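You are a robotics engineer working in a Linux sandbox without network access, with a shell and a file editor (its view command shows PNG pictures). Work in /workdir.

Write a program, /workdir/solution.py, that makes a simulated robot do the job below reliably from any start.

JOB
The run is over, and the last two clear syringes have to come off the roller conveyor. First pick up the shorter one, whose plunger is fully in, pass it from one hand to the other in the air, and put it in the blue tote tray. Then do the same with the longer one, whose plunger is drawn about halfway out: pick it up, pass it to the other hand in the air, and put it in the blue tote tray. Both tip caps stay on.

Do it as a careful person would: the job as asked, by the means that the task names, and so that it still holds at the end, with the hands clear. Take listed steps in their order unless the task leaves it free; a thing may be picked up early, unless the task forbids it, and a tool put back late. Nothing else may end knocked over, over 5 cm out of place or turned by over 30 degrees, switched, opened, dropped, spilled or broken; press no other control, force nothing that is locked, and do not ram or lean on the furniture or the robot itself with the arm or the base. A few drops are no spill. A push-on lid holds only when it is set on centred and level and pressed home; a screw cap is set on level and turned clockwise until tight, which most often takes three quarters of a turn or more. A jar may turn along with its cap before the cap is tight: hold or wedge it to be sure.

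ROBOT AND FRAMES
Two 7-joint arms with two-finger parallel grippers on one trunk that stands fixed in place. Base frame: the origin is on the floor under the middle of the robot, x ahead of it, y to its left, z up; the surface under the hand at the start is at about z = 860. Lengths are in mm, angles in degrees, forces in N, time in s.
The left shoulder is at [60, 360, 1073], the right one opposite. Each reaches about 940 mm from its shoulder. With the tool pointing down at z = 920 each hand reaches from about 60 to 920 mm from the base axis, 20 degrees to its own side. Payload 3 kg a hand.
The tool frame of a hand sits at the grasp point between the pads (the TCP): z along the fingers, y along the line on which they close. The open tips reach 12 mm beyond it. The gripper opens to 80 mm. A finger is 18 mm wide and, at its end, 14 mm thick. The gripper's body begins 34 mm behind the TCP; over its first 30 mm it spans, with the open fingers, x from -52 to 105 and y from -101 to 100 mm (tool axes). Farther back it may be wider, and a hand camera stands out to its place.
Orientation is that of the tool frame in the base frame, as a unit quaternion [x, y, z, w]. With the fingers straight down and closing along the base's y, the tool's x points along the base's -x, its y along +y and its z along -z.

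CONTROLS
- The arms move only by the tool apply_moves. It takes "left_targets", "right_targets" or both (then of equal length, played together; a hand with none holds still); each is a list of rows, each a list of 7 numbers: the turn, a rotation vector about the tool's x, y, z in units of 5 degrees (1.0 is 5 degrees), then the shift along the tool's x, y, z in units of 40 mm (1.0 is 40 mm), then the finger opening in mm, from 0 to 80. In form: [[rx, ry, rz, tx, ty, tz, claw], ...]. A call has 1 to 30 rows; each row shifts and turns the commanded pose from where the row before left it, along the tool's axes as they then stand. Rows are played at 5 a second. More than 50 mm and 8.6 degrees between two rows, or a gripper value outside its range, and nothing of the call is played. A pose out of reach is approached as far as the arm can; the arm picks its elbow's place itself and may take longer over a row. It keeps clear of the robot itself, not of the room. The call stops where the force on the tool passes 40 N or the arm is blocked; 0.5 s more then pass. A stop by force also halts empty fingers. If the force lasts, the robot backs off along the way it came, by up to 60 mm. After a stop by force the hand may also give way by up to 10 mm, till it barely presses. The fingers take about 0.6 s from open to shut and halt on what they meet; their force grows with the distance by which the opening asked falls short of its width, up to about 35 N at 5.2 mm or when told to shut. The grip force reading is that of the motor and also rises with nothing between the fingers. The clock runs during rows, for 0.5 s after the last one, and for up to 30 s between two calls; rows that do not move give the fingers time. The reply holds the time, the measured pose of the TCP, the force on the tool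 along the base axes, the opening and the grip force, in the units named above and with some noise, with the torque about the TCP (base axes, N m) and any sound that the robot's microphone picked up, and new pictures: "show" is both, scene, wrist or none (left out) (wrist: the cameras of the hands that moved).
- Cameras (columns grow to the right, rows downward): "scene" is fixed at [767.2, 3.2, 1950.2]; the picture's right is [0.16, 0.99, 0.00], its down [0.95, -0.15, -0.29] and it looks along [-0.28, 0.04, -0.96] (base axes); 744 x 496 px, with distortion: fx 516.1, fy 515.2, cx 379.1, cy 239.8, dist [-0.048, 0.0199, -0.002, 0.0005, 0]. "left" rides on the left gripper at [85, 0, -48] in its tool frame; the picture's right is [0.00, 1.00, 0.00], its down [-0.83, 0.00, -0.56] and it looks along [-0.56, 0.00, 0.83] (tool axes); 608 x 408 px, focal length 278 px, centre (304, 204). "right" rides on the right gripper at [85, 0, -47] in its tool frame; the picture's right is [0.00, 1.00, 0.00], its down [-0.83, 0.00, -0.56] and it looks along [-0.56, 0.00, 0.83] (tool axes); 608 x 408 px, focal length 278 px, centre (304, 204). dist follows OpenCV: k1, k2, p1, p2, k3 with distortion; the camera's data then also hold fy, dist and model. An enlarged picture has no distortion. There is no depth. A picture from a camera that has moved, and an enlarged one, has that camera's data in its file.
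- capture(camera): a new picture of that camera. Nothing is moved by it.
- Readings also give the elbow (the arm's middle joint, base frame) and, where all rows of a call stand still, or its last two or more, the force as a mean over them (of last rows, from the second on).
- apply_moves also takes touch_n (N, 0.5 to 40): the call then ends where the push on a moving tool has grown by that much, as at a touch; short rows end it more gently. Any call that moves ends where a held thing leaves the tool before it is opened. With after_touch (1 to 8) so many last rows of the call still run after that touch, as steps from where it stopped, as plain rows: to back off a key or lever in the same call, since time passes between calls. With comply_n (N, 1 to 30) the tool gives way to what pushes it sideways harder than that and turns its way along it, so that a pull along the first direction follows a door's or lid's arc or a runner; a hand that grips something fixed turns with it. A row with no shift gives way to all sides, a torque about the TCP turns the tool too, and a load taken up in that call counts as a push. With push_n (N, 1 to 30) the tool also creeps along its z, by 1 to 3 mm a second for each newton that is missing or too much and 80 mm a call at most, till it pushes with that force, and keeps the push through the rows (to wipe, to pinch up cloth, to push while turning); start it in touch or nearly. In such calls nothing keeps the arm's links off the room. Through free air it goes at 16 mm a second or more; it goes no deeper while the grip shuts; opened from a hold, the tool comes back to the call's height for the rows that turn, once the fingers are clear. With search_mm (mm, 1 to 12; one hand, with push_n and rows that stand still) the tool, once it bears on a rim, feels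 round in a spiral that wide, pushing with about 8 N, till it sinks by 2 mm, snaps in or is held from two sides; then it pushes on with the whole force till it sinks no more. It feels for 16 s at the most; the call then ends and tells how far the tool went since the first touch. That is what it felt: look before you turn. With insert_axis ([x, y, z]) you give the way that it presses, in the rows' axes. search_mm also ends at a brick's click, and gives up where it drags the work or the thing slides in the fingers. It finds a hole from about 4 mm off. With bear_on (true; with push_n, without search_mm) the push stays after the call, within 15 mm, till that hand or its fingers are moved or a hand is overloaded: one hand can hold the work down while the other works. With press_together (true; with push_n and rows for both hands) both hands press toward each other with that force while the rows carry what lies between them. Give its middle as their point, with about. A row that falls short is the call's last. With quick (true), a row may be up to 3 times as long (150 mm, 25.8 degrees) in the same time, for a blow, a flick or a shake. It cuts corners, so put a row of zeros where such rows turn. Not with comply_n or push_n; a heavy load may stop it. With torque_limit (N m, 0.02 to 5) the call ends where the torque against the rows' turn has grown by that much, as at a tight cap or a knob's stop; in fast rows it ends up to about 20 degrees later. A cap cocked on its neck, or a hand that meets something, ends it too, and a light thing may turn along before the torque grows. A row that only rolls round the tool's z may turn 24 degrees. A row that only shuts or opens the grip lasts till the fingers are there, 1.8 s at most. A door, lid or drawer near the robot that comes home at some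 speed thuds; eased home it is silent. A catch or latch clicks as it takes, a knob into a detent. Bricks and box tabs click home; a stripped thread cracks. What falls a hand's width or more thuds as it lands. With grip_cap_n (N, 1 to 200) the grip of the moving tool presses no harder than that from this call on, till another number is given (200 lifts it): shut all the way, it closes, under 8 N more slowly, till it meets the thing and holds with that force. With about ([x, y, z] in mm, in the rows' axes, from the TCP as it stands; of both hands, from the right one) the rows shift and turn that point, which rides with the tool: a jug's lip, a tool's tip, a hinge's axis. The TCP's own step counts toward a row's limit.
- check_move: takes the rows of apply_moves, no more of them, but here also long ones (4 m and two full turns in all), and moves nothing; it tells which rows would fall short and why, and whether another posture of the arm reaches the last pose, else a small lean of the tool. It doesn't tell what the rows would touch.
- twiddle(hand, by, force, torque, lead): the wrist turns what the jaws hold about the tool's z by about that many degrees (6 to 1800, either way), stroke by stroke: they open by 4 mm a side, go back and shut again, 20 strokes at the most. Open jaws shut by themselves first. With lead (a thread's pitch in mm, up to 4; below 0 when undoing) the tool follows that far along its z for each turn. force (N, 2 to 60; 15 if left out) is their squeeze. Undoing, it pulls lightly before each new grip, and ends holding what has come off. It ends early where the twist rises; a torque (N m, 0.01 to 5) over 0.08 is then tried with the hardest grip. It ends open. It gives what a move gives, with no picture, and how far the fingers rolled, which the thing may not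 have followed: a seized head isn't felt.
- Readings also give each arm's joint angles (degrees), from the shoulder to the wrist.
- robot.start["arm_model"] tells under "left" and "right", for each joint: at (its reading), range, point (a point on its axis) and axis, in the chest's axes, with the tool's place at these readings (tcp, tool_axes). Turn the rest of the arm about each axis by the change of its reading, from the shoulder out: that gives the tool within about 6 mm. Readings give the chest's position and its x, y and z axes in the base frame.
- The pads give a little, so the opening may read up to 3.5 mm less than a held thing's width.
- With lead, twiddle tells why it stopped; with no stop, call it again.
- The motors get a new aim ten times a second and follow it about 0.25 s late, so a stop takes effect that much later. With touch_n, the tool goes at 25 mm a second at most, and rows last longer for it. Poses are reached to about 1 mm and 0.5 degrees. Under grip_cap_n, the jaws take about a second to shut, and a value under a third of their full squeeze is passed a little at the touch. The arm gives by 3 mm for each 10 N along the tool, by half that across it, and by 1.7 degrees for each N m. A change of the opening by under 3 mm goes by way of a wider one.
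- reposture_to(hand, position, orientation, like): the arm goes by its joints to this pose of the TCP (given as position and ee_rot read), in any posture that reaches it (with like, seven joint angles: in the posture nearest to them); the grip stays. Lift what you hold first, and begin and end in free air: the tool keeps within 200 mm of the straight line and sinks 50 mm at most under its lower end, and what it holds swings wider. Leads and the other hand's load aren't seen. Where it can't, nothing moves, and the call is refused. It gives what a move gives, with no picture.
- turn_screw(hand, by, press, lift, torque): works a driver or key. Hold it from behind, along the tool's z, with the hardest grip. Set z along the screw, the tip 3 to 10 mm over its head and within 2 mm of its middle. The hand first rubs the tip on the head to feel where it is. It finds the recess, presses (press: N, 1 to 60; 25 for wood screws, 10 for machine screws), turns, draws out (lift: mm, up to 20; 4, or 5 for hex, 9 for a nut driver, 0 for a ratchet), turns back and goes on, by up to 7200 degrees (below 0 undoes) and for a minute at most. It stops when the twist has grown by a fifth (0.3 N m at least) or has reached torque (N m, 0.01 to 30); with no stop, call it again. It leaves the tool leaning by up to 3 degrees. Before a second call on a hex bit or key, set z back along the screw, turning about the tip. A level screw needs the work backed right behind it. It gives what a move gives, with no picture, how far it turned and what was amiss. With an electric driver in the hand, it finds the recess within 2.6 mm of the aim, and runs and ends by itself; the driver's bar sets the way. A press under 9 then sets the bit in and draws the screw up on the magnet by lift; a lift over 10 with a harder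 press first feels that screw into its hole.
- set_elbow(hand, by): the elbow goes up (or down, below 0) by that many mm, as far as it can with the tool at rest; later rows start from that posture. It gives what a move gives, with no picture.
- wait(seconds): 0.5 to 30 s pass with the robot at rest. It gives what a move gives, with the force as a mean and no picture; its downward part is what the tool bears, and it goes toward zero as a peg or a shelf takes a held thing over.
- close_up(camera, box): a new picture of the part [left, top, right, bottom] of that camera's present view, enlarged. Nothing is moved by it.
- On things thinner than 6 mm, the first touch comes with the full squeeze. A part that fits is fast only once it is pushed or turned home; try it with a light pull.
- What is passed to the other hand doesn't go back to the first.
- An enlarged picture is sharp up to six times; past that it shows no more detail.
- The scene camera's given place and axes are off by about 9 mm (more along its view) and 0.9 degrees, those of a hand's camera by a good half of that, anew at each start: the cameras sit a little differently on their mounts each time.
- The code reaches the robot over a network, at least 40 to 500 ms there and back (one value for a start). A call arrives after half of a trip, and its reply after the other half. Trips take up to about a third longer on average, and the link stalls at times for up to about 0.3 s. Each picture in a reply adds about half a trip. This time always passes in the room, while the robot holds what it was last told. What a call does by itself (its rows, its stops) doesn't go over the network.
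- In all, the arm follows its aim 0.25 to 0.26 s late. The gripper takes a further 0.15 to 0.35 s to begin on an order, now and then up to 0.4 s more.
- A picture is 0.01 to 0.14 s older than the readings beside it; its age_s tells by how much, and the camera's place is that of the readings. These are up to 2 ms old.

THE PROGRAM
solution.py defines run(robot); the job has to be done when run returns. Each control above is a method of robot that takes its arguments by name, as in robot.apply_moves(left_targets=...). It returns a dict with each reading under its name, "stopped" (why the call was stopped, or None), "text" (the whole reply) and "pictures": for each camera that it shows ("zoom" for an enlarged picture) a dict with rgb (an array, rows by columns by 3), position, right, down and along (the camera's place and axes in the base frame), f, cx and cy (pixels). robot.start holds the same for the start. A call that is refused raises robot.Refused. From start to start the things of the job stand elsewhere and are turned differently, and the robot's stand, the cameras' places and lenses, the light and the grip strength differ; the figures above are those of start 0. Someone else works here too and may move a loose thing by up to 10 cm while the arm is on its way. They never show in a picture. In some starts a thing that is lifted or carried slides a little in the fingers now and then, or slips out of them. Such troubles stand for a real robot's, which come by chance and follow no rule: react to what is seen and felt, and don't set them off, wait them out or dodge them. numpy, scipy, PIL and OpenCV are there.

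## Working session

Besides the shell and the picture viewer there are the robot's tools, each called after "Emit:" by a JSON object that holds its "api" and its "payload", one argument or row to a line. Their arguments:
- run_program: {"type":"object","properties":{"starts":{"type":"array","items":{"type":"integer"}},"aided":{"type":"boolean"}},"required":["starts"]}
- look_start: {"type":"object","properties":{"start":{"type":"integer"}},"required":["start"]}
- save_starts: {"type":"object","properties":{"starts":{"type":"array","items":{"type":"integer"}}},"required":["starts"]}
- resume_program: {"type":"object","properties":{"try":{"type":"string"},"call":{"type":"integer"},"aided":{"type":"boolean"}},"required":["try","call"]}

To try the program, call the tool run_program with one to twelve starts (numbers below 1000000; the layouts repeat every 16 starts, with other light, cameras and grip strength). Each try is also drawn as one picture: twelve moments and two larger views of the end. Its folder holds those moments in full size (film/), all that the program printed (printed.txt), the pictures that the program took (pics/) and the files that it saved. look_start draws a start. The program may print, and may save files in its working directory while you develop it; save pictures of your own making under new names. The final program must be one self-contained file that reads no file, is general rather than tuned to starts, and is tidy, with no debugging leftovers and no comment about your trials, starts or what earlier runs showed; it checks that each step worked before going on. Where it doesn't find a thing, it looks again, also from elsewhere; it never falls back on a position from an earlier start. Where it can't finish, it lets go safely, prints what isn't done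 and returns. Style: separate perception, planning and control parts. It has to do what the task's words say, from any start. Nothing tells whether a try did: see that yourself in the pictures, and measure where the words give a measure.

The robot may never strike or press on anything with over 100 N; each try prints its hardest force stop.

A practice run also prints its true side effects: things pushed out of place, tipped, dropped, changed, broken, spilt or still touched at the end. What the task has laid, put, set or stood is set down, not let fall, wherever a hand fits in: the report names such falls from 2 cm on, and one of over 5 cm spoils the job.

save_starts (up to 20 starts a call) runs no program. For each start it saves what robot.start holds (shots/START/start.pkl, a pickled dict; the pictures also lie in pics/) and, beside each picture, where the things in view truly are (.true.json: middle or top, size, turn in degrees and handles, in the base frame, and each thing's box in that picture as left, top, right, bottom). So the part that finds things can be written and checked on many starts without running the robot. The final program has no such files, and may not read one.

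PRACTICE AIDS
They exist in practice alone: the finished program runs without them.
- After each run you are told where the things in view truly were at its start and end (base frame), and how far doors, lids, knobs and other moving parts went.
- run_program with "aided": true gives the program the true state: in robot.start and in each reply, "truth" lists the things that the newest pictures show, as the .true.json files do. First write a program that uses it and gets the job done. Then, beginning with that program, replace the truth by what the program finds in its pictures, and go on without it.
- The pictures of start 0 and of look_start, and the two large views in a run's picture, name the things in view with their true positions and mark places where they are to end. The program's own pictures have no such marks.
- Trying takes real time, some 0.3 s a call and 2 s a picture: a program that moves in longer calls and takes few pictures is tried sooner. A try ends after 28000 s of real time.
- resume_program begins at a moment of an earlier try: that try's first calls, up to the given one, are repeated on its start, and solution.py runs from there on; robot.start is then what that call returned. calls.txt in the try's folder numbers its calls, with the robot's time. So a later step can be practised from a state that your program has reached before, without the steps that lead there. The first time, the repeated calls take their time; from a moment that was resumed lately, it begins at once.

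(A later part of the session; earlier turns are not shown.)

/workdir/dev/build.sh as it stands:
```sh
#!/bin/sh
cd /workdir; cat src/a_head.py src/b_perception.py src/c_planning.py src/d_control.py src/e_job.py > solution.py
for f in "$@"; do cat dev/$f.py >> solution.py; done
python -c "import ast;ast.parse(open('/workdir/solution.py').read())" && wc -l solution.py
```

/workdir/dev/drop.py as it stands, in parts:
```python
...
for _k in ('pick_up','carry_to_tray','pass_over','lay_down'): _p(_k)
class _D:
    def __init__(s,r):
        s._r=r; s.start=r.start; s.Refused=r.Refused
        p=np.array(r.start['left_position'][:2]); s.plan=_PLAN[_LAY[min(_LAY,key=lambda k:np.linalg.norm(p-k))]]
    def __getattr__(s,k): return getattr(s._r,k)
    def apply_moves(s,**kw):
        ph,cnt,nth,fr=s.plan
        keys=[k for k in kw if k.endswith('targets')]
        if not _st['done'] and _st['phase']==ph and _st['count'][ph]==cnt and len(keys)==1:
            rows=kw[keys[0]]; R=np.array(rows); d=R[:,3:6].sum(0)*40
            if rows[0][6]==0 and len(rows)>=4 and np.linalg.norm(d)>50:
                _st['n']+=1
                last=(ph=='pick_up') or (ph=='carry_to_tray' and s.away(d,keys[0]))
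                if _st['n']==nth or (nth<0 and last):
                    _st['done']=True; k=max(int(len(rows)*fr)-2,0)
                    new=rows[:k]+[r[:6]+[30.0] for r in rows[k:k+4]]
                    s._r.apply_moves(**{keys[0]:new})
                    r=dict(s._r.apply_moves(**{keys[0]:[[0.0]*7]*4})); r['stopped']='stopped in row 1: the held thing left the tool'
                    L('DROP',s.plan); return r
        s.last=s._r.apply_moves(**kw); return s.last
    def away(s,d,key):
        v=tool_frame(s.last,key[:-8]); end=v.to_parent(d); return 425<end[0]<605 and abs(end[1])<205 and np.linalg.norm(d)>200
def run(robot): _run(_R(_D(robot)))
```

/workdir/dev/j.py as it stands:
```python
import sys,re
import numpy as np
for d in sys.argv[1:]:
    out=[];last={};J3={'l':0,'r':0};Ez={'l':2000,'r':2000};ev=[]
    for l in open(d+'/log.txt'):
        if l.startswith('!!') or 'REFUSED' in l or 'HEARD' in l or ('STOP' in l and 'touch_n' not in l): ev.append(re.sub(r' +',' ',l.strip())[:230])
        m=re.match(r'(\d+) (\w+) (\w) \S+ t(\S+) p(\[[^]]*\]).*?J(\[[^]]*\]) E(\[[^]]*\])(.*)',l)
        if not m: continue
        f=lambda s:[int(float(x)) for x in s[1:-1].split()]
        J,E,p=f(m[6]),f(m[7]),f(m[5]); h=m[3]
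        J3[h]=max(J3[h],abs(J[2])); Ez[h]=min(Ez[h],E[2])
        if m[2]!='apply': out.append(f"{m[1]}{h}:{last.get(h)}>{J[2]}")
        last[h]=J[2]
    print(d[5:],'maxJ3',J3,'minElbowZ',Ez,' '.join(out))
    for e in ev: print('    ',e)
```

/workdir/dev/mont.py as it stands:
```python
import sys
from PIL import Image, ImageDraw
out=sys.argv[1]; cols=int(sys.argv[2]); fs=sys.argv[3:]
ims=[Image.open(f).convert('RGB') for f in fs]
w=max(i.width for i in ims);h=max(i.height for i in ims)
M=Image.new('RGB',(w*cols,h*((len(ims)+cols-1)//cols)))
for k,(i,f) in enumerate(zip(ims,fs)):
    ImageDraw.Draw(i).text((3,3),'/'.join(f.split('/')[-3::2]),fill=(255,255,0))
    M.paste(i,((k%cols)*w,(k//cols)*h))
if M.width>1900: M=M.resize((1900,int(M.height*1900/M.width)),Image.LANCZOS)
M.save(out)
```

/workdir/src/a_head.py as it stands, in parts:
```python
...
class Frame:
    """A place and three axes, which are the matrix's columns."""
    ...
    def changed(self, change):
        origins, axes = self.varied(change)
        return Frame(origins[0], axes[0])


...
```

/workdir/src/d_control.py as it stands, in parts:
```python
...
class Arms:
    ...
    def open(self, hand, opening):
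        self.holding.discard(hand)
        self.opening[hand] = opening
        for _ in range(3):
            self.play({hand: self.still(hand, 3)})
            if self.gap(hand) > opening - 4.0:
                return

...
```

Emit:
{"api": "run_program", "payload": {
  "starts": [100,101,102,103,104,105,106,107,108,109,110,111]
}}

```text
start 100: the program ran to its end; ended at 197 s after 78 calls; force stops 0; side effects: none; picture: runs/015_start100/film.png
truly, at the start (base frame, mm): syringe middle [699.0, -316.0, 890.0], turned 45.0 degrees; blue tote tray middle [354.0, 233.0, 882.0], turned -24.0 degrees; syringe middle [588.0, -429.0, 890.0], turned -135.0 degrees; batch card middle [574.0, 175.0, 860.0], turned 139.0 degrees; conveyor emergency stop middle [751.0, 197.0, 951.0], slid to 0.0 (shut 0.0, open 8.0); kitchen scale tare button middle [697.0, 450.0, 879.0], slid to -0.0 (shut 0.0, open 2.0); kitchen scale middle [675.0, 350.0, 869.0], turned 135.0 degrees; speed dial middle [808.0, 158.0, 933.0], turned to 50.0 degrees (shut 0.0, open 100.0); line main switch middle [816.0, 262.0, 932.0], turned to 90.0 degrees (shut 0.0, open 90.0)
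truly, at the end (base frame, mm): syringe middle [327.0, 230.0, 875.0], turned 158.0 degrees; blue tote tray middle [354.0, 233.0, 882.0], turned -24.0 degrees; syringe middle [381.0, 219.0, 875.0], turned 155.0 degrees; roller chain middle [571.0, -434.0, 879.0], slid to -0.0 (shut -4.0, open 36.0); tip cap middle [353.0, 291.0, 872.0], turned 158.0 degrees; syringe plunger middle [404.0, 270.0, 878.0], slid to 35.0 (shut 0.0, open 66.0); kitchen scale tare button middle [697.0, 450.0, 879.0], slid to -0.0 (shut 0.0, open 2.0); syringe plunger middle [318.0, 211.0, 876.0], slid to 0.0 (shut 0.0, open 66.0); kitchen scale middle [675.0, 350.0, 869.0], turned 135.0 degrees
truly, parts that move: conveyor emergency stop slides from 0 (shut) to 8 (open) mm: 0 at the start, 0 to 0 on the way, 0 at the end; kitchen scale tare button slides from 0 (shut) to 2 (open) mm: -0 at the start, -0 to -0 on the way, -0 at the end; speed dial turns from 0 (shut) to 100 (open) degrees: 50 at the start, 50 to 50 on the way, 50 at the end; line main switch turns from 0 (shut) to 90 (open) degrees: 90 at the start, 90 to 90 on the way, 90 at the end; roller chain slides from -4 (shut) to 36 (open) mm: -0 at the start, -0 to -0 on the way, -0 at the end; syringe plunger slides from 0 (shut) to 66 (open) mm: 35 at the start, -0 to 35 on the way, 0 at the end; syringe box lid turns from 0 (shut) to 125 (open) degrees: 110.2 at the start, 110.2 to 110.2 on the way, 110.2 at the end; conveyor start button slides from 0 (shut) to 4 (open) mm: -0 at the start, -0 to -0 on the way, -0 at the end
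The shorter syringe is in the tray.
The longer syringe is in the tray.

start 101: the program ran to its end; ended at 209 s after 81 calls; force stops 0; side effects: none; picture: runs/015_start101/film.png
truly, at the start (base frame, mm): syringe middle [664.0, -281.0, 890.0], turned 45.0 degrees; blue tote tray middle [404.0, 181.0, 882.0], turned -99.0 degrees; syringe middle [553.0, -394.0, 890.0], turned -135.0 degrees; kitchen scale middle [640.0, 385.0, 869.0], turned 135.0 degrees; tip cap middle [617.0, -234.0, 891.0], turned 45.0 degrees; batch card middle [675.0, 117.0, 860.0], turned 139.0 degrees; kitchen scale tare button middle [662.0, 485.0, 879.0], slid to -0.0 (shut 0.0, open 2.0); conveyor emergency stop middle [716.0, 232.0, 951.0], slid to 0.0 (shut 0.0, open 8.0); speed dial middle [773.0, 193.0, 933.0], turned to 50.0 degrees (shut 0.0, open 100.0); tip cap middle [506.0, -347.0, 890.0], turned -135.0 degrees; syringe plunger middle [679.0, -296.0, 890.0], slid to -0.0 (shut 0.0, open 66.0); line main switch middle [781.0, 297.0, 932.0], turned to 90.0 degrees (shut 0.0, open 90.0)
truly, at the end (base frame, mm): syringe middle [407.0, 156.0, 875.0], turned -97.0 degrees; blue tote tray middle [405.0, 181.0, 882.0], turned -99.0 degrees; syringe middle [398.0, 217.0, 875.0], turned 81.0 degrees; roller chain middle [535.0, -399.0, 879.0], slid to -0.0 (shut -4.0, open 36.0); kitchen scale tare button middle [662.0, 485.0, 879.0], slid to -0.0 (shut 0.0, open 2.0); kitchen scale middle [640.0, 385.0, 869.0], turned 135.0 degrees; tip cap middle [333.0, 227.0, 872.0], turned 81.0 degrees; syringe plunger middle [453.0, 209.0, 878.0], slid to 35.0 (shut 0.0, open 66.0)
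truly, parts that move: kitchen scale tare button slides from 0 (shut) to 2 (open) mm: -0 at the start, -0 to -0 on the way, -0 at the end; conveyor emergency stop slides from 0 (shut) to 8 (open) mm: 0 at the start, 0 to 0 on the way, 0 at the end; speed dial turns from 0 (shut) to 100 (open) degrees: 50 at the start, 50 to 50 on the way, 50 at the end; syringe plunger slides from 0 (shut) to 66 (open) mm: -0 at the start, -0 to 35 on the way, 35 at the end; line main switch turns from 0 (shut) to 90 (open) degrees: 90 at the start, 90 to 90 on the way, 90 at the end; roller chain slides from -4 (shut) to 36 (open) mm: -0 at the start, -0 to -0 on the way, -0 at the end; conveyor start button slides from 0 (shut) to 4 (open) mm: -0 at the start, -0 to -0 on the way, -0 at the end; conveyor stop button slides from 0 (shut) to 4 (open) mm: -0 at the start, -0 to -0 on the way, -0 at the end
The shorter syringe is in the tray.
The longer syringe is in the tray.

start 102: the program ran to its end; ended at 193 s after 80 calls; force stops 0; side effects: none; picture: runs/015_start102/film.png
truly, at the start (base frame, mm): syringe middle [321.0, -668.0, 890.0], turned 0.0 degrees; blue tote tray middle [443.0, -262.0, 883.0], turned -119.0 degrees; syringe middle [163.0, -669.0, 890.0], turned -180.0 degrees; tip cap middle [321.0, -602.0, 891.0], turned 0.0 degrees; syringe plunger middle [321.0, -689.0, 890.0], slid to -0.0 (shut 0.0, open 66.0); tip cap middle [162.0, -603.0, 890.0], turned -180.0 degrees; batch card middle [580.0, -263.0, 860.0], turned 94.0 degrees; roller chain middle [147.0, -660.0, 879.0], slid to -0.0 (shut -4.0, open 36.0); conveyor emergency stop middle [720.0, -342.0, 951.0], slid to 0.0 (shut 0.0, open 8.0); syringe plunger middle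 [163.0, -725.0, 890.0], slid to 35.0 (shut 0.0, open 66.0); speed dial middle [733.0, -410.0, 933.0], turned to 50.0 degrees (shut 0.0, open 100.0)
truly, at the end (base frame, mm): syringe middle [432.0, -287.0, 875.0], turned -118.0 degrees; blue tote tray middle [443.0, -262.0, 883.0], turned -119.0 degrees; syringe middle [446.0, -227.0, 875.0], turned 60.0 degrees; syringe plunger middle [451.0, -297.0, 876.0], slid to 0.0 (shut 0.0, open 66.0); tip cap middle [375.0, -255.0, 872.0], turned -118.0 degrees; syringe plunger middle [495.0, -254.0, 878.0], slid to 35.0 (shut 0.0, open 66.0); conveyor emergency stop middle [720.0, -342.0, 951.0], slid to 0.0 (shut 0.0, open 8.0); speed dial middle [733.0, -410.0, 933.0], turned to 50.0 degrees (shut 0.0, open 100.0); roller chain middle [147.0, -660.0, 879.0], slid to -0.0 (shut -4.0, open 36.0); tip cap middle [388.0, -195.0, 872.0], turned 60.0 degrees; batch card middle [580.0, -263.0, 860.0], turned 94.0 degrees
truly, parts that move: syringe plunger slides from 0 (shut) to 66 (open) mm: -0 at the start, -0 to 35 on the way, 35 at the end; roller chain slides from -4 (shut) to 36 (open) mm: -0 at the start, -0 to -0 on the way, -0 at the end; conveyor emergency stop slides from 0 (shut) to 8 (open) mm: 0 at the start, 0 to 0 on the way, 0 at the end; speed dial turns from 0 (shut) to 100 (open) degrees: 50 at the start, 50 to 50 on the way, 50 at the end; syringe box lid turns from 0 (shut) to 125 (open) degrees: 110.2 at the start, 110.2 to 110.2 on the way, 110.2 at the end; line main switch turns from 0 (shut) to 90 (open) degrees: 90 at the start, 90 to 90 on the way, 90 at the end; kitchen scale tare button slides from 0 (shut) to 2 (open) mm: -0 at the start, -0 to -0 on the way, -0 at the end; jog button slides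 from 0 (shut) to 4 (open) mm: -0 at the start, -0 to -0 on the way, -0 at the end
The shorter syringe is in the tray.
The longer syringe is in the tray.

start 103: the program ran to its end; ended at 178 s after 78 calls; force stops 0; side effects: none; picture: runs/015_start103/film.png
truly, at the start (base frame, mm): syringe middle [664.0, -281.0, 890.0], turned 45.0 degrees; blue tote tray middle [529.0, 78.0, 883.0], turned 39.0 degrees; syringe middle [553.0, -394.0, 890.0], turned -135.0 degrees; tip cap middle [617.0, -234.0, 891.0], turned 45.0 degrees; kitchen scale middle [640.0, 385.0, 869.0], turned 135.0 degrees; conveyor emergency stop middle [716.0, 232.0, 951.0], slid to 0.0 (shut 0.0, open 8.0); batch card middle [576.0, 174.0, 860.0], turned 139.0 degrees; syringe plunger middle [679.0, -296.0, 890.0], slid to -0.0 (shut 0.0, open 66.0); kitchen scale tare button middle [662.0, 485.0, 879.0], slid to -0.0 (shut 0.0, open 2.0); tip cap middle [506.0, -347.0, 890.0], turned -135.0 degrees; line main switch middle [781.0, 297.0, 932.0], turned to 90.0 degrees (shut 0.0, open 90.0); speed dial middle [773.0, 193.0, 933.0], turned to 50.0 degrees (shut 0.0, open 100.0); roller chain middle [535.0, -399.0, 879.0], slid to -0.0 (shut -4.0, open 36.0); counter zero button middle [822.0, 264.0, 929.0], slid to -0.0 (shut 0.0, open 4.0); syringe plunger middle [592.0, -433.0, 890.0], slid to 35.0 (shut 0.0, open 66.0); jog button middle [851.0, 235.0, 929.0], slid to -0.0 (shut 0.0, open 4.0)
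truly, at the end (base frame, mm): syringe middle [512.0, 54.0, 875.0], turned -139.0 degrees; blue tote tray middle [529.0, 78.0, 883.0], turned 39.0 degrees; syringe middle [548.0, 105.0, 875.0], turned 39.0 degrees; roller chain middle [535.0, -399.0, 879.0], slid to -0.0 (shut -4.0, open 36.0); kitchen scale tare button middle [662.0, 485.0, 879.0], slid to -0.0 (shut 0.0, open 2.0); kitchen scale middle [640.0, 385.0, 869.0], turned 135.0 degrees
truly, parts that move: conveyor emergency stop slides from 0 (shut) to 8 (open) mm: 0 at the start, 0 to 0 on the way, 0 at the end; syringe plunger slides from 0 (shut) to 66 (open) mm: -0 at the start, -0 to 35 on the way, -0 at the end; kitchen scale tare button slides from 0 (shut) to 2 (open) mm: -0 at the start, -0 to -0 on the way, -0 at the end; line main switch turns from 0 (shut) to 90 (open) degrees: 90 at the start, 90 to 90 on the way, 90 at the end; speed dial turns from 0 (shut) to 100 (open) degrees: 50 at the start, 50 to 50 on the way, 50 at the end; roller chain slides from -4 (shut) to 36 (open) mm: -0 at the start, -0 to -0 on the way, -0 at the end; counter zero button slides from 0 (shut) to 4 (open) mm: -0 at the start, -0 to -0 on the way, -0 at the end; jog button slides from 0 (shut) to 4 (open) mm: -0 at the start, -0 to -0 on the way, -0 at the end
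The shorter syringe is in the tray.
The longer syringe is in the tray.

start 104: the program ran to its end; ended at 184 s after 77 calls; force stops 0; side effects: none; picture: runs/015_start104/film.png
truly, at the start (base frame, mm): syringe middle [664.0, -351.0, 890.0], turned 45.0 degrees; blue tote tray middle [501.0, -19.0, 883.0], turned -49.0 degrees; syringe middle [553.0, -465.0, 890.0], turned -135.0 degrees; conveyor emergency stop middle [716.0, 161.0, 951.0], slid to 0.0 (shut 0.0, open 8.0); tip cap middle [617.0, -305.0, 891.0], turned 45.0 degrees; speed dial middle [773.0, 122.0, 933.0], turned to 50.0 degrees (shut 0.0, open 100.0); line main switch middle [781.0, 226.0, 932.0], turned to 90.0 degrees (shut 0.0, open 90.0); tip cap middle [506.0, -418.0, 890.0], turned -135.0 degrees; batch card middle [596.0, 83.0, 860.0], turned 139.0 degrees; kitchen scale middle [640.0, 315.0, 869.0], turned 135.0 degrees; syringe plunger middle [679.0, -366.0, 890.0], slid to -0.0 (shut 0.0, open 66.0); counter zero button middle [822.0, 194.0, 929.0], slid to -0.0 (shut 0.0, open 4.0); jog button middle [851.0, 164.0, 929.0], slid to -0.0 (shut 0.0, open 4.0); roller chain middle [535.0, -470.0, 879.0], slid to -0.0 (shut -4.0, open 36.0); kitchen scale tare button middle [662.0, 414.0, 879.0], slid to -0.0 (shut 0.0, open 2.0); conveyor stop button middle [881.0, 134.0, 929.0], slid to -0.0 (shut 0.0, open 4.0)
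truly, at the end (base frame, mm): syringe middle [521.0, -33.0, 875.0], turned -47.0 degrees; blue tote tray middle [501.0, -19.0, 883.0], turned -49.0 degrees; syringe middle [472.0, -3.0, 875.0], turned 130.0 degrees; roller chain middle [535.0, -470.0, 879.0], slid to 0.0 (shut -4.0, open 36.0); kitchen scale tare button middle [662.0, 414.0, 879.0], slid to -0.0 (shut 0.0, open 2.0); kitchen scale middle [640.0, 315.0, 869.0], turned 135.0 degrees
truly, parts that move: conveyor emergency stop slides from 0 (shut) to 8 (open) mm: 0 at the start, 0 to 0 on the way, 0 at the end; speed dial turns from 0 (shut) to 100 (open) degrees: 50 at the start, 50 to 50 on the way, 50 at the end; line main switch turns from 0 (shut) to 90 (open) degrees: 90 at the start, 90 to 90 on the way, 90 at the end; syringe plunger slides from 0 (shut) to 66 (open) mm: -0 at the start, -0 to 35 on the way, 0 at the end; counter zero button slides from 0 (shut) to 4 (open) mm: -0 at the start, -0 to -0 on the way, -0 at the end; jog button slides from 0 (shut) to 4 (open) mm: -0 at the start, -0 to -0 on the way, -0 at the end; roller chain slides from -4 (shut) to 36 (open) mm: -0 at the start, -0 to -0 on the way, 0 at the end; kitchen scale tare button slides from 0 (shut) to 2 (open) mm: -0 at the start, -0 to -0 on the way, -0 at the end
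The shorter syringe is in the tray.
The longer syringe is in the tray.

start 105: the program ran to its end; ended at 188 s after 77 calls; force stops 0; side effects: none; picture: runs/015_start105/film.png
truly, at the start (base frame, mm): syringe middle [770.0, -316.0, 890.0], turned 45.0 degrees; blue tote tray middle [554.0, 79.0, 883.0], turned 149.0 degrees; syringe middle [659.0, -429.0, 890.0], turned -135.0 degrees; kitchen scale middle [746.0, 350.0, 869.0], turned 135.0 degrees; kitchen scale tare button middle [768.0, 450.0, 879.0], slid to -0.0 (shut 0.0, open 2.0); batch card middle [644.0, 176.0, 860.0], turned 139.0 degrees; tip cap middle [723.0, -269.0, 891.0], turned 45.0 degrees; conveyor emergency stop middle [822.0, 197.0, 951.0], slid to 0.0 (shut 0.0, open 8.0); tip cap middle [612.0, -383.0, 890.0], turned -135.0 degrees
truly, at the end (base frame, mm): syringe middle [585.0, 70.0, 875.0], turned -30.0 degrees; blue tote tray middle [554.0, 79.0, 883.0], turned 149.0 degrees; syringe middle [522.0, 87.0, 875.0], turned 148.0 degrees; roller chain middle [641.0, -434.0, 879.0], slid to -0.0 (shut -4.0, open 36.0)
truly, parts that move: kitchen scale tare button slides from 0 (shut) to 2 (open) mm: -0 at the start, -0 to -0 on the way, -0 at the end; conveyor emergency stop slides from 0 (shut) to 8 (open) mm: 0 at the start, 0 to 0 on the way, 0 at the end; roller chain slides from -4 (shut) to 36 (open) mm: -0 at the start, -0 to -0 on the way, -0 at the end; syringe plunger slides from 0 (shut) to 66 (open) mm: 35 at the start, -0 to 35 on the way, 0 at the end; speed dial turns from 0 (shut) to 100 (open) degrees: 50 at the start, 50 to 50 on the way, 50 at the end; line main switch turns from 0 (shut) to 90 (open) degrees: 90 at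 the start, 90 to 90 on the way, 90 at the end; counter zero button slides from 0 (shut) to 4 (open) mm: -0 at the start, -0 to -0 on the way, -0 at the end; jog button slides from 0 (shut) to 4 (open) mm: -0 at the start, -0 to -0 on the way, -0 at the end
The shorter syringe is in the tray.
The longer syringe is in the tray.

start 106: the program ran to its end; ended at 216 s after 78 calls; force stops 0; side effects: none; picture: runs/015_start106/film.png
truly, at the start (base frame, mm): syringe middle [699.0, -316.0, 890.0], turned 45.0 degrees; blue tote tray middle [419.0, 202.0, 882.0], turned -42.0 degrees; syringe middle [588.0, -429.0, 890.0], turned -135.0 degrees; conveyor emergency stop middle [751.0, 197.0, 951.0], slid to 0.0 (shut 0.0, open 8.0); batch card middle [714.0, 35.0, 860.0], turned 139.0 degrees; kitchen scale middle [675.0, 350.0, 869.0], turned 135.0 degrees; kitchen scale tare button middle [697.0, 450.0, 879.0], slid to -0.0 (shut 0.0, open 2.0); speed dial middle [808.0, 158.0, 933.0], turned to 50.0 degrees (shut 0.0, open 100.0); tip cap middle [653.0, -269.0, 891.0], turned 45.0 degrees
truly, at the end (base frame, mm): syringe middle [449.0, 186.0, 875.0], turned -42.0 degrees; blue tote tray middle [419.0, 202.0, 882.0], turned -42.0 degrees; syringe middle [395.0, 212.0, 875.0], turned 137.0 degrees; roller chain middle [571.0, -434.0, 879.0], slid to -0.0 (shut -4.0, open 36.0); syringe plunger middle [432.0, 253.0, 878.0], slid to 35.0 (shut 0.0, open 66.0); kitchen scale tare button middle [697.0, 450.0, 879.0], slid to -0.0 (shut 0.0, open 2.0); syringe plunger middle [463.0, 201.0, 876.0], slid to 0.0 (shut 0.0, open 66.0); kitchen scale middle [675.0, 350.0, 869.0], turned 135.0 degrees
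truly, parts that move: conveyor emergency stop slides from 0 (shut) to 8 (open) mm: 0 at the start, 0 to 0 on the way, 0 at the end; kitchen scale tare button slides from 0 (shut) to 2 (open) mm: -0 at the start, -0 to -0 on the way, -0 at the end; speed dial turns from 0 (shut) to 100 (open) degrees: 50 at the start, 50 to 50 on the way, 50 at the end; roller chain slides from -4 (shut) to 36 (open) mm: -0 at the start, -0 to -0 on the way, -0 at the end; syringe plunger slides from 0 (shut) to 66 (open) mm: 35 at the start, -0 to 35 on the way, 0 at the end; conveyor start button slides from 0 (shut) to 4 (open) mm: -0 at the start, -0 to -0 on the way, -0 at the end; conveyor stop button slides from 0 (shut) to 4 (open) mm: -0 at the start, -0 to -0 on the way, -0 at the end; line main switch turns from 0 (shut) to 90 (open) degrees: 90 at the start, 90 to 90 on the way, 90 at the end
The shorter syringe is in the tray.
The longer syringe is in the tray.

start 107: the program ran to its end; ended at 251 s after 84 calls; force stops 0; side effects: none; picture: runs/015_start107/film.png
truly, at the start (base frame, mm): syringe middle [735.0, -281.0, 890.0], turned 45.0 degrees; blue tote tray middle [388.0, 214.0, 882.0], turned 26.0 degrees; syringe middle [623.0, -394.0, 890.0], turned -135.0 degrees; tip cap middle [577.0, -347.0, 890.0], turned -135.0 degrees; roller chain middle [606.0, -399.0, 879.0], slid to -0.0 (shut -4.0, open 36.0); syringe plunger middle [663.0, -433.0, 890.0], slid to 35.0 (shut 0.0, open 66.0); tip cap middle [688.0, -234.0, 891.0], turned 45.0 degrees; syringe plunger middle [750.0, -296.0, 890.0], slid to -0.0 (shut 0.0, open 66.0)
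truly, at the end (base frame, mm): syringe middle [364.0, 194.0, 875.0], turned -154.0 degrees; blue tote tray middle [388.0, 214.0, 882.0], turned 26.0 degrees; syringe middle [413.0, 236.0, 875.0], turned 26.0 degrees; tip cap middle [384.0, 295.0, 872.0], turned 26.0 degrees; roller chain middle [606.0, -399.0, 879.0], slid to 0.0 (shut -4.0, open 36.0); tip cap middle [336.0, 253.0, 872.0], turned -154.0 degrees; syringe plunger middle [438.0, 186.0, 878.0], slid to 35.0 (shut 0.0, open 66.0)
truly, parts that move: roller chain slides from -4 (shut) to 36 (open) mm: -0 at the start, -0 to -0 on the way, 0 at the end; syringe plunger slides from 0 (shut) to 66 (open) mm: 35 at the start, -0 to 35 on the way, 35 at the end; speed dial turns from 0 (shut) to 100 (open) degrees: 50 at the start, 50 to 50 on the way, 50 at the end; conveyor emergency stop slides from 0 (shut) to 8 (open) mm: 0 at the start, 0 to 0 on the way, 0 at the end; kitchen scale tare button slides from 0 (shut) to 2 (open) mm: -0 at the start, -0 to -0 on the way, -0 at the end; line main switch turns from 0 (shut) to 90 (open) degrees: 90 at the start, 90 to 90 on the way, 90 at the end
The shorter syringe is in the tray.
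The longer syringe is in the tray.

start 108: the program ran to its end; ended at 193 s after 77 calls; force stops 0; side effects: none; picture: runs/015_start108/film.png
truly, at the start (base frame, mm): syringe middle [735.0, -281.0, 890.0], turned 45.0 degrees; blue tote tray middle [429.0, 172.0, 882.0], turned -142.0 degrees; syringe middle [623.0, -394.0, 890.0], turned -135.0 degrees; tip cap middle [688.0, -234.0, 891.0], turned 45.0 degrees; batch card middle [619.0, 202.0, 860.0], turned 139.0 degrees; tip cap middle [577.0, -347.0, 890.0], turned -135.0 degrees; conveyor emergency stop middle [786.0, 232.0, 951.0], slid to 0.0 (shut 0.0, open 8.0)
truly, at the end (base frame, mm): syringe middle [415.0, 152.0, 875.0], turned -140.0 degrees; blue tote tray middle [429.0, 172.0, 882.0], turned -142.0 degrees; syringe middle [449.0, 204.0, 875.0], turned 40.0 degrees; roller chain middle [606.0, -399.0, 879.0], slid to -0.0 (shut -4.0, open 36.0); tip cap middle [405.0, 253.0, 872.0], turned 40.0 degrees; tip cap middle [374.0, 203.0, 872.0], turned -140.0 degrees
truly, parts that move: conveyor emergency stop slides from 0 (shut) to 8 (open) mm: 0 at the start, 0 to 0 on the way, 0 at the end; roller chain slides from -4 (shut) to 36 (open) mm: -0 at the start, -0 to -0 on the way, -0 at the end; syringe plunger slides from 0 (shut) to 66 (open) mm: 35 at the start, -0 to 35 on the way, 0 at the end; speed dial turns from 0 (shut) to 100 (open) degrees: 50 at the start, 50 to 50 on the way, 50 at the end; line main switch turns from 0 (shut) to 90 (open) degrees: 90 at the start, 90 to 90 on the way, 90 at the end; kitchen scale tare button slides from 0 (shut) to 2 (open) mm: -0 at the start, -0 to -0 on the way, -0 at the end
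The shorter syringe is in the tray.
The longer syringe is in the tray.

start 109: the program ran to its end; ended at 181 s after 77 calls; force stops 0; side effects: none; picture: runs/015_start109/film.png
truly, at the start (base frame, mm): syringe middle [699.0, -316.0, 890.0], turned 45.0 degrees; blue tote tray middle [610.0, -56.0, 883.0], turned 128.0 degrees; syringe middle [588.0, -429.0, 890.0], turned -135.0 degrees; tip cap middle [653.0, -269.0, 891.0], turned 45.0 degrees; tip cap middle [541.0, -383.0, 890.0], turned -135.0 degrees; syringe plunger middle [714.0, -331.0, 890.0], slid to -0.0 (shut 0.0, open 66.0); roller chain middle [571.0, -434.0, 879.0], slid to -0.0 (shut -4.0, open 36.0); conveyor emergency stop middle [751.0, 197.0, 951.0], slid to 0.0 (shut 0.0, open 8.0); syringe plunger middle [628.0, -469.0, 890.0], slid to 35.0 (shut 0.0, open 66.0); speed dial middle [808.0, 158.0, 933.0], turned to 50.0 degrees (shut 0.0, open 100.0); batch card middle [713.0, 83.0, 860.0], turned 139.0 degrees; line main switch middle [816.0, 262.0, 932.0], turned to 90.0 degrees (shut 0.0, open 90.0); kitchen scale middle [675.0, 350.0, 869.0], turned 135.0 degrees; counter zero button middle [857.0, 229.0, 929.0], slid to -0.0 (shut 0.0, open 4.0); jog button middle [887.0, 199.0, 929.0], slid to -0.0 (shut 0.0, open 4.0); conveyor stop button middle [916.0, 170.0, 929.0], slid to -0.0 (shut 0.0, open 4.0)
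truly, at the end (base frame, mm): syringe middle [634.0, -73.0, 875.0], turned -50.0 degrees; blue tote tray middle [610.0, -56.0, 883.0], turned 128.0 degrees; syringe middle [584.0, -40.0, 875.0], turned 128.0 degrees; roller chain middle [571.0, -434.0, 879.0], slid to -0.0 (shut -4.0, open 36.0); kitchen scale tare button middle [697.0, 450.0, 879.0], slid to -0.0 (shut 0.0, open 2.0); kitchen scale middle [675.0, 350.0, 869.0], turned 135.0 degrees
truly, parts that move: syringe plunger slides from 0 (shut) to 66 (open) mm: -0 at the start, -0 to 35 on the way, 0 at the end; roller chain slides from -4 (shut) to 36 (open) mm: -0 at the start, -0 to -0 on the way, -0 at the end; conveyor emergency stop slides from 0 (shut) to 8 (open) mm: 0 at the start, 0 to 0 on the way, 0 at the end; speed dial turns from 0 (shut) to 100 (open) degrees: 50 at the start, 50 to 50 on the way, 50 at the end; line main switch turns from 0 (shut) to 90 (open) degrees: 90 at the start, 90 to 90 on the way, 90 at the end; counter zero button slides from 0 (shut) to 4 (open) mm: -0 at the start, -0 to -0 on the way, -0 at the end; jog button slides from 0 (shut) to 4 (open) mm: -0 at the start, -0 to -0 on the way, -0 at the end; conveyor stop button slides from 0 (shut) to 4 (open) mm: -0 at the start, -0 to -0 on the way, -0 at the end
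The shorter syringe is in the tray.
The longer syringe is in the tray.

start 110: the program ran to its end; ended at 205 s after 78 calls; force stops 0; side effects: none; picture: runs/015_start110/film.png
truly, at the start (base frame, mm): syringe middle [664.0, -351.0, 890.0], turned 45.0 degrees; blue tote tray middle [348.0, 177.0, 882.0], turned 88.0 degrees; syringe middle [553.0, -465.0, 890.0], turned -135.0 degrees; conveyor emergency stop middle [716.0, 161.0, 951.0], slid to 0.0 (shut 0.0, open 8.0); batch card middle [696.0, -17.0, 860.0], turned 139.0 degrees; speed dial middle [773.0, 122.0, 933.0], turned to 50.0 degrees (shut 0.0, open 100.0); line main switch middle [781.0, 226.0, 932.0], turned to 90.0 degrees (shut 0.0, open 90.0); tip cap middle [617.0, -305.0, 891.0], turned 45.0 degrees; kitchen scale middle [640.0, 315.0, 869.0], turned 135.0 degrees; counter zero button middle [822.0, 194.0, 929.0], slid to -0.0 (shut 0.0, open 4.0); jog button middle [851.0, 164.0, 929.0], slid to -0.0 (shut 0.0, open 4.0)
truly, at the end (base frame, mm): syringe middle [356.0, 151.0, 875.0], turned -90.0 degrees; blue tote tray middle [348.0, 177.0, 882.0], turned 88.0 degrees; syringe middle [339.0, 215.0, 875.0], turned 88.0 degrees; roller chain middle [535.0, -470.0, 879.0], slid to 0.0 (shut -4.0, open 36.0); kitchen scale tare button middle [662.0, 414.0, 879.0], slid to -0.0 (shut 0.0, open 2.0); syringe plunger middle [395.0, 217.0, 878.0], slid to 35.0 (shut 0.0, open 66.0); kitchen scale middle [640.0, 315.0, 869.0], turned 135.0 degrees; tip cap middle [273.0, 212.0, 872.0], turned 88.0 degrees
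truly, parts that move: conveyor emergency stop slides from 0 (shut) to 8 (open) mm: 0 at the start, 0 to 0 on the way, 0 at the end; speed dial turns from 0 (shut) to 100 (open) degrees: 50 at the start, 50 to 50 on the way, 50 at the end; line main switch turns from 0 (shut) to 90 (open) degrees: 90 at the start, 90 to 90 on the way, 90 at the end; counter zero button slides from 0 (shut) to 4 (open) mm: -0 at the start, -0 to -0 on the way, -0 at the end; jog button slides from 0 (shut) to 4 (open) mm: -0 at the start, -0 to -0 on the way, -0 at the end; roller chain slides from -4 (shut) to 36 (open) mm: -0 at the start, -0 to -0 on the way, 0 at the end; syringe plunger slides from 0 (shut) to 66 (open) mm: 35 at the start, -0 to 35 on the way, 35 at the end; kitchen scale tare button slides from 0 (shut) to 2 (open) mm: -0 at the start, -0 to -0 on the way, -0 at the end
The shorter syringe is in the tray.
The longer syringe is in the tray.

start 111: the program ran to its end; ended at 220 s after 78 calls; force stops 0; side effects: none; picture: runs/015_start111/film.png
truly, at the start (base frame, mm): syringe middle [735.0, -281.0, 890.0], turned 45.0 degrees; blue tote tray middle [361.0, 269.0, 882.0], turned -127.0 degrees; syringe middle [623.0, -394.0, 890.0], turned -135.0 degrees; batch card middle [602.0, 218.0, 860.0], turned 139.0 degrees; conveyor emergency stop middle [786.0, 232.0, 951.0], slid to 0.0 (shut 0.0, open 8.0); speed dial middle [844.0, 193.0, 933.0], turned to 50.0 degrees (shut 0.0, open 100.0); tip cap middle [688.0, -234.0, 891.0], turned 45.0 degrees; line main switch middle [851.0, 297.0, 932.0], turned to 90.0 degrees (shut 0.0, open 90.0); kitchen scale middle [711.0, 385.0, 869.0], turned 135.0 degrees
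truly, at the end (base frame, mm): syringe middle [349.0, 242.0, 875.0], turned -125.0 degrees; blue tote tray middle [361.0, 269.0, 882.0], turned -127.0 degrees; syringe middle [370.0, 300.0, 875.0], turned 53.0 degrees; tip cap middle [317.0, 339.0, 872.0], turned 53.0 degrees; roller chain middle [606.0, -399.0, 879.0], slid to -0.0 (shut -4.0, open 36.0); syringe plunger middle [416.0, 268.0, 878.0], slid to 35.0 (shut 0.0, open 66.0); tip cap middle [296.0, 281.0, 872.0], turned -125.0 degrees; syringe plunger middle [367.0, 230.0, 876.0], slid to 0.0 (shut 0.0, open 66.0)
truly, parts that move: conveyor emergency stop slides from 0 (shut) to 8 (open) mm: 0 at the start, 0 to 0 on the way, 0 at the end; speed dial turns from 0 (shut) to 100 (open) degrees: 50 at the start, 50 to 50 on the way, 50 at the end; line main switch turns from 0 (shut) to 90 (open) degrees: 90 at the start, 90 to 90 on the way, 90 at the end; roller chain slides from -4 (shut) to 36 (open) mm: -0 at the start, -0 to -0 on the way, -0 at the end; syringe plunger slides from 0 (shut) to 66 (open) mm: 35 at the start, -0 to 35 on the way, 0 at the end; syringe box lid turns from 0 (shut) to 125 (open) degrees: 110.2 at the start, 110.2 to 110.2 on the way, 110.2 at the end; conveyor start button slides from 0 (shut) to 4 (open) mm: -0 at the start, -0 to -0 on the way, -0 at the end; kitchen scale tare button slides from 0 (shut) to 2 (open) mm: -0 at the start, -0 to -0 on the way, -0 at the end
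The shorter syringe is in the tray.
The longer syringe is in the tray.
```

```bash
cd /workdir; python dev/j.py runs/015* | cut -c1-110; for d in runs/015*; do echo -n "${d#runs/015_} "; grep -E "refit_held" $d/log.txt | sed -E 's/.*<F\[ *([-0-9.]+) +[-0-9.]+ +([-0-9.]+) *\] ax\[ *[-0-9.]+ +[-0-9.]+ +([-0-9.]+) *\]>/(\1,\2,\3)/' | tr '\n' ' '; echo; done;  sed -E 's/ +/ /g' runs/015_start107/log.txt | grep -E "find_|##" | head -20 | cut -c1-150
```

```text
015_start100 maxJ3 {'l': 72, 'r': 36} minElbowZ {'l': 1311, 'r': 1268} 3r:-29>0 5r:18>-6 20r:14>0 29r:22>0 40l
015_start101 maxJ3 {'l': 51, 'r': 27} minElbowZ {'l': 1340, 'r': 1305} 3l:-12>0 4r:-27>0 6r:23>1 22r:19>-2 32r
015_start102 maxJ3 {'l': 36, 'r': 52} minElbowZ {'l': 1232, 'r': 1364} 3l:-36>0 20r:17>17 29r:-39>-1 40l:13>-1
015_start103 maxJ3 {'l': 16, 'r': 28} minElbowZ {'l': 1356, 'r': 1298} 3l:-12>0 4r:-17>0 6r:24>-4 21r:12>2 30r
015_start104 maxJ3 {'l': 42, 'r': 22} minElbowZ {'l': 1318, 'r': 1319} 3l:-15>0 4r:-14>0 6r:18>-12 29r:-11>-1 
015_start105 maxJ3 {'l': 41, 'r': 34} minElbowZ {'l': 1325, 'r': 1216} 3l:-12>0 4r:-24>0 6r:14>0 21r:15>-2 30r
015_start106 maxJ3 {'l': 91, 'r': 35} minElbowZ {'l': 1307, 'r': 1272} 3l:-10>0 4r:-29>0 6r:19>0 21r:19>0 30r:
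015_start107 maxJ3 {'l': 35, 'r': 29} minElbowZ {'l': 1358, 'r': 1268} 4r:-5>0 6r:0>1 8r:1>1 11r:-13>-6 26r:14
015_start108 maxJ3 {'l': 33, 'r': 26} minElbowZ {'l': 1378, 'r': 1270} 3r:-26>0 5r:19>-5 20r:15>-2 29r:11>0 40
015_start109 maxJ3 {'l': 19, 'r': 20} minElbowZ {'l': 1251, 'r': 1296} 3l:-19>0 4r:-14>0 6r:18>-6 29r:13>0 40l
015_start110 maxJ3 {'l': 53, 'r': 28} minElbowZ {'l': 1280, 'r': 1311} 3r:-28>-1 5r:18>-10 20r:14>-2 29r:12>0 
015_start111 maxJ3 {'l': 29, 'r': 29} minElbowZ {'l': 1306, 'r': 1260} 3l:-11>0 4r:-26>0 6r:16>-6 21r:14>1 30r
start100 (24.5,0.2,1.6) (24.8,0.7,2.6) (-8.,4.6,1.) (22.8,-0.5,1.6) (22.4,0.2,1.2) (-11.,8.,3.) 
start101 (24.6,2.4,1.6) (24.2,3.6,1.) (-9.,1.1,0.1) (21.9,1.5,1.3) (22.1,2.3,1.3) (-11.5,1.1,0.1) 
start102 (21.3,1.8,0.4) (23.1,1.9,0.5) (-9.6,7.2,1.) (23.9,1.1,1.2) (24.7,1.,0.7) (-8.2,5.6,1.5) 
start103 (22.8,3.1,0.8) (22.,2.9,0.2) (-11.8,5.3,-0.2) (22.4,0.9,1.6) (21.7,1.5,1.2) (-11.8,5.6,0.) 
start104 (22.7,2.,1.4) (22.7,1.2,1.7) (-9.8,4.9,2.) (22.7,3.1,0.1) (23.2,2.7,0.4) (-9.1,4.9,0.4) 
start105 (22.5,0.6,1.1) (22.1,4.4,-2.9) (-12.3,0.4,0.2) (22.7,0.9,0.8) (23.1,3.1,-0.2) (-12.8,8.7,2.7) 
start106 (22.3,1.1,0.5) (21.3,5.1,-2.7) (-8.8,7.7,7.4) (22.9,2.6,0.9) (22.8,3.5,0.4) (-9.6,11.8,8.) 
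start107 (23.8,5.1,0.6) (22.9,5.4,0.1) (-9.9,6.3,0.8) (21.8,3.9,0.8) (21.2,3.5,0.5) (-11.7,5.5,0.8) 
start108 (21.7,2.,2.4) (21.3,4.8,-0.5) (-13.2,1.8,0.1) (22.3,-0.1,3.6) (22.3,-0.1,3.6) (-9.,1.4,2.7) 
start109 (23.2,4.6,-2.5) (22.2,7.1,-7.1) (-11.1,5.4,-1.6) (23.5,1.3,1.4) (23.3,1.2,1.3) (-10.2,1.2,-0.3) 
start110 (23.4,0.7,1.6) (23.7,0.8,1.5) (-8.1,8.3,7.6) (22.6,0.9,2.) (22.3,1.2,1.3) (-9.1,8.,3.5) 
start111 (21.5,0.1,1.5) (21.6,3.6,-1.5) (-12.7,0.1,-0.) (24.3,-0.3,1.3) (24.1,3.1,1.6) (-10.3,2.2,0.1) 
 = find_tray <T[384.4 217.9 905. ] yaw116 q0.61>
 = find_syringes []
 = find_syringes [<[ 645.1 -406.5 883. ] yaw140 d38 q0.37> <[ 658. -346.3 874.5] yaw-45 d0 q0.32>]
## transfer shorter
## locate shorter [right left] None
 = find_syringes [<[ 682.9 -426. 873. ] yaw134 d12 q0.35>]
 = find_syringes [<[ 625.4 -393.5 890.5] yaw-45 d31 q0.72>]
 = find_syringes []
 = find_syringes [<[ 745.8 -280.9 881. ] yaw-45 d9 q0.77>]
 = find_syringes [<[ 623.8 -396.7 886. ] yaw-46 d34 q0.80> <[ 736.1 -281.1 888. ] yaw-45 d0 q0.76>]
## pick_up right <[ 735.8 -280.7 890.1] yaw-45 d0 q0.77>
## pass_over right
## lay_down left
 = find_tray <T[385.7 214.8 905. ] yaw116 q0.66>
 = find_tray <T[391. 214.5 905. ] yaw116 q0.69>
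## transfer longer
## locate longer [right left] None
 = find_syringes [<[ 624.1 -393.8 889.5] yaw-45 d33 q0.77>]
## pick_up right <[ 624.1 -393.7 890.4] yaw-45 d33 q0.77>
## pass_over right
```

```bash
cd /workdir; sed -E 's/ J\[.*E\[[^]]*\]//; s/ +/ /g' runs/014_start5/log.txt | awk '/DROP/{f=1} f' | grep -v "truth tray" | head -42 | cut -c1-175; ls runs/014_start5/pics | tail -30 | tr '\n' ' '; ls runs/014_start3/pics | grep png | tail -18 | tr '\n' ' '
```

```text
DROP ('lay_down', 2, 1, 0.3)
68 apply l n14 t165.8 p[ 390.2 206.3 1082.1] g0.4 F[-0.7 -0.3 0.3] STOP stopped in row 1: the held thing left the tool 
!! lay_down it slipped out of the left hand
69 apply l n3 t167.3 p[ 390.2 206.3 1082.1] g27.9 F[-0.2 0.4 -0.3] 
70 apply l n7 t169.3 p[ 395.1 316. 1169.1] g27.9 F[ 0.6 0.2 -1.1] 
71 repos l n0 t171.1 p[ 399.9 499.7 1190.1] g27.9 F[-0.2 -0.8 -0.6] {'hand': 'left'} 
## locate longer [left] [ 390.2 206.3 1082.1]
72 capture {'camera': 'scene'}
 = find_syringes [<[400.1 115.1 868.8] yaw-18 d0 q0.83> <[384.5 253. 881.8] yaw180 d37 q0.57>]
73 apply l n28 t185.6 p[ 399. 253.3 1014.6] g33.8 F[0.4 0.9 0.6] 
74 repos l n0 t186.5 p[ 399.1 253.5 1014.7] g33.8 F[-0.5 -0.2 -0.4] {'hand': 'left'} 
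75 apply l n1 t187.3 p[ 399.1 253.5 1014.8] g33.8 F[-0.3 0.4 0. ] {'show': 'wrist'} 
 truth at [405.0, 115.0, 875.0] 73.0 93
 truth at [369.0, 255.0, 875.0] 85.0 92
 = find_syringes [<[410.5 118.1 877. ] yaw-20 d0 q0.85> <[370.6 255.7 872.8] yaw-2 d24 q0.84>]
 = refit_lying <[371.4 255.9 875.6] yaw-2 d26 q0.88>
76 apply l n28 t199.8 p[ 358.5 256.3 1011.9] g33.8 F[ 0.3 0.4 -0.1] 
77 repos l n0 t200.8 p[ 358.7 256.4 1012.1] g33.8 F[-0.2 0.4 -0.1] {'hand': 'left'} 
78 apply l n1 t201.6 p[ 358.6 256.4 1012. ] g33.8 F[ 0.8 -0.8 -0.4] {'show': 'wrist'} 
 truth at [405.0, 115.0, 875.0] 73.0 93
 truth at [369.0, 255.0, 875.0] 85.0 92
 = find_syringes [<[369.7 255.3 875.5] yaw-2 d32 q0.92> <[402.7 119.7 878. ] yaw-19 d1 q0.90>]
 = refit_lying <[369.7 255.2 875.3] yaw-2 d32 q0.92>
## pick_up left <[369.7 255.2 875.3] yaw-2 d32 q0.92>
79 apply l n6 t209.4 p[392.7 252.6 916.6] g33.8 F[-1.3 -0.3 17.4] 
80 apply l n1 t210.2 p[392.7 252.7 916.6] g34.0 F[-4. -1.5 17.9] {'show': 'wrist'} 
 truth at [407.0, 115.0, 875.0] 73.0 93
 truth in [20.8 -1.2 41.5] 85.0 93
 = refit_lying <[372.6 253.2 874.8] yaw-3 d30 q0.47>
!! pick_up it was no longer where it had been seen
81 apply l n5 t212.1 p[392.5 255.8 980.4] g33.8 F[ 0. -0.4 0.5] 
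## locate longer [left] [392.7 252.7 916.6]
82 apply l n2 t213.1 p[ 391.4 256.5 1010.3] g33.8 F[-0.2 1. -0.2] 
83 apply l n1 t213.9 p[ 357.6 255.5 1008.3] g33.8 F[0. 0.4 0.6] 
84 repos l n0 t214.7 p[ 357.9 255.5 1008.5] g33.8 F[ 0. -0.4 0.7] {'hand': 'left'} 
85 apply l n1 t215.5 p[ 357.9 255.5 1008.5] g33.8 F[-0.6 -0.7 -0.4] {'show': 'wrist'} 
 truth at [406.0, 115.0, 875.0] 73.0 93
 truth at [372.0, 254.0, 875.0] 85.0 92
 = find_syringes [<[372.6 253.8 874.5] yaw-3 d31 q0.90> <[403.3 119.6 877.8] yaw-19 d2 q0.88>]
 = refit_lying <[372.8 253.8 873.4] yaw-3 d31 q0.91>
## pick_up left <[372.8 253.8 873.4] yaw-3 d31 q0.91>
86 apply l n6 t221.8 p[390.8 253.6 917. ] g34.1 F[-0.8 -0.4 1.5] STOP stopped in row 6 (left hand): the force on the tool passed its limit at 40 N (the readings are from after
102_left.json 102_left.png 104_left.json 104_left.png 110_left.json 110_left.png 117_left.json 117_left.png 119_left.json 119_left.png 125_left.json 125_left.png 128_left.json 128_left.png 133_left.json 133_left.png 136_left.json 136_left.png 141_left.json 141_left.png 144_left.json 144_left.png 149_left.json 149_left.png 151_left.json 151_left.png 157_left.json 157_left.png 165_left.json 165_left.png 097_right.png 101_right.png 103_right.png 107_right.png 109_right.png 114_left.png 117_left.png 120_right.png 123_right.png 126_right.png 129_right.png 133_left.png 136_right.png 140_left.png 143_right.png 147_left.png 150_right.png 154_left.png 
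```

```bash
cd /workdir; python - <<'E'
p='dev/drop.py'; s=open(p).read()
s=s.replace("return 425<end[0]<605 and abs(end[1])<205 and np.linalg.norm(d)>200","return 420<end[0]<610 and abs(end[1])<210 and np.linalg.norm(d)>150")
s=s.replace("d=R[:,3:6].sum(0)*40\n","d=_net(R)\n").replace("class _D:","""def _net(R):
    f=Frame(np.zeros(3),np.eye(3))
    for r in R: f=f.changed([*(r[3:6]*40),*(r[:3]*5)])
    return f.origin
class _D:""")
open(p,'w').write(s)
E
dev/build.sh hook drop; python dev/mont.py /tmp/m.png 2 runs/014_start3/pics/097_right.png runs/014_start3/pics/101_right.png; grep -n "find_syr" runs/014_start3/log.txt | tail -18 | cut -c1-170 | head -6
```

```text
1190 solution.py
154:   = find_syringes [<[488.8  -9.1 877.5] yaw-129 d0 q0.77> <[512.7 -18.8 899. ] yaw3 d31 q0.67>]
162:   = find_syringes [<[490.6  -8.6 875.8] yaw-126 d0 q0.77> <[513.3 -17.9 880. ] yaw2 d36 q0.43>]
169:   = find_syringes [<[490.2  -8.8 875.5] yaw-126 d0 q0.76> <[512.9 -18.  880.2] yaw2 d36 q0.37>]
176:   = find_syringes [<[520.6  -9.9 873.8] yaw0 d33 q0.77>]
182:   = find_syringes [<[490.2  -8.8 875.2] yaw-127 d0 q0.75>]
190:   = find_syringes [<[487.7  -5.1 873.8] yaw-125 d0 q0.74> <[499.8 -26.8 870.2] yaw6 d49 q0.34>]
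```

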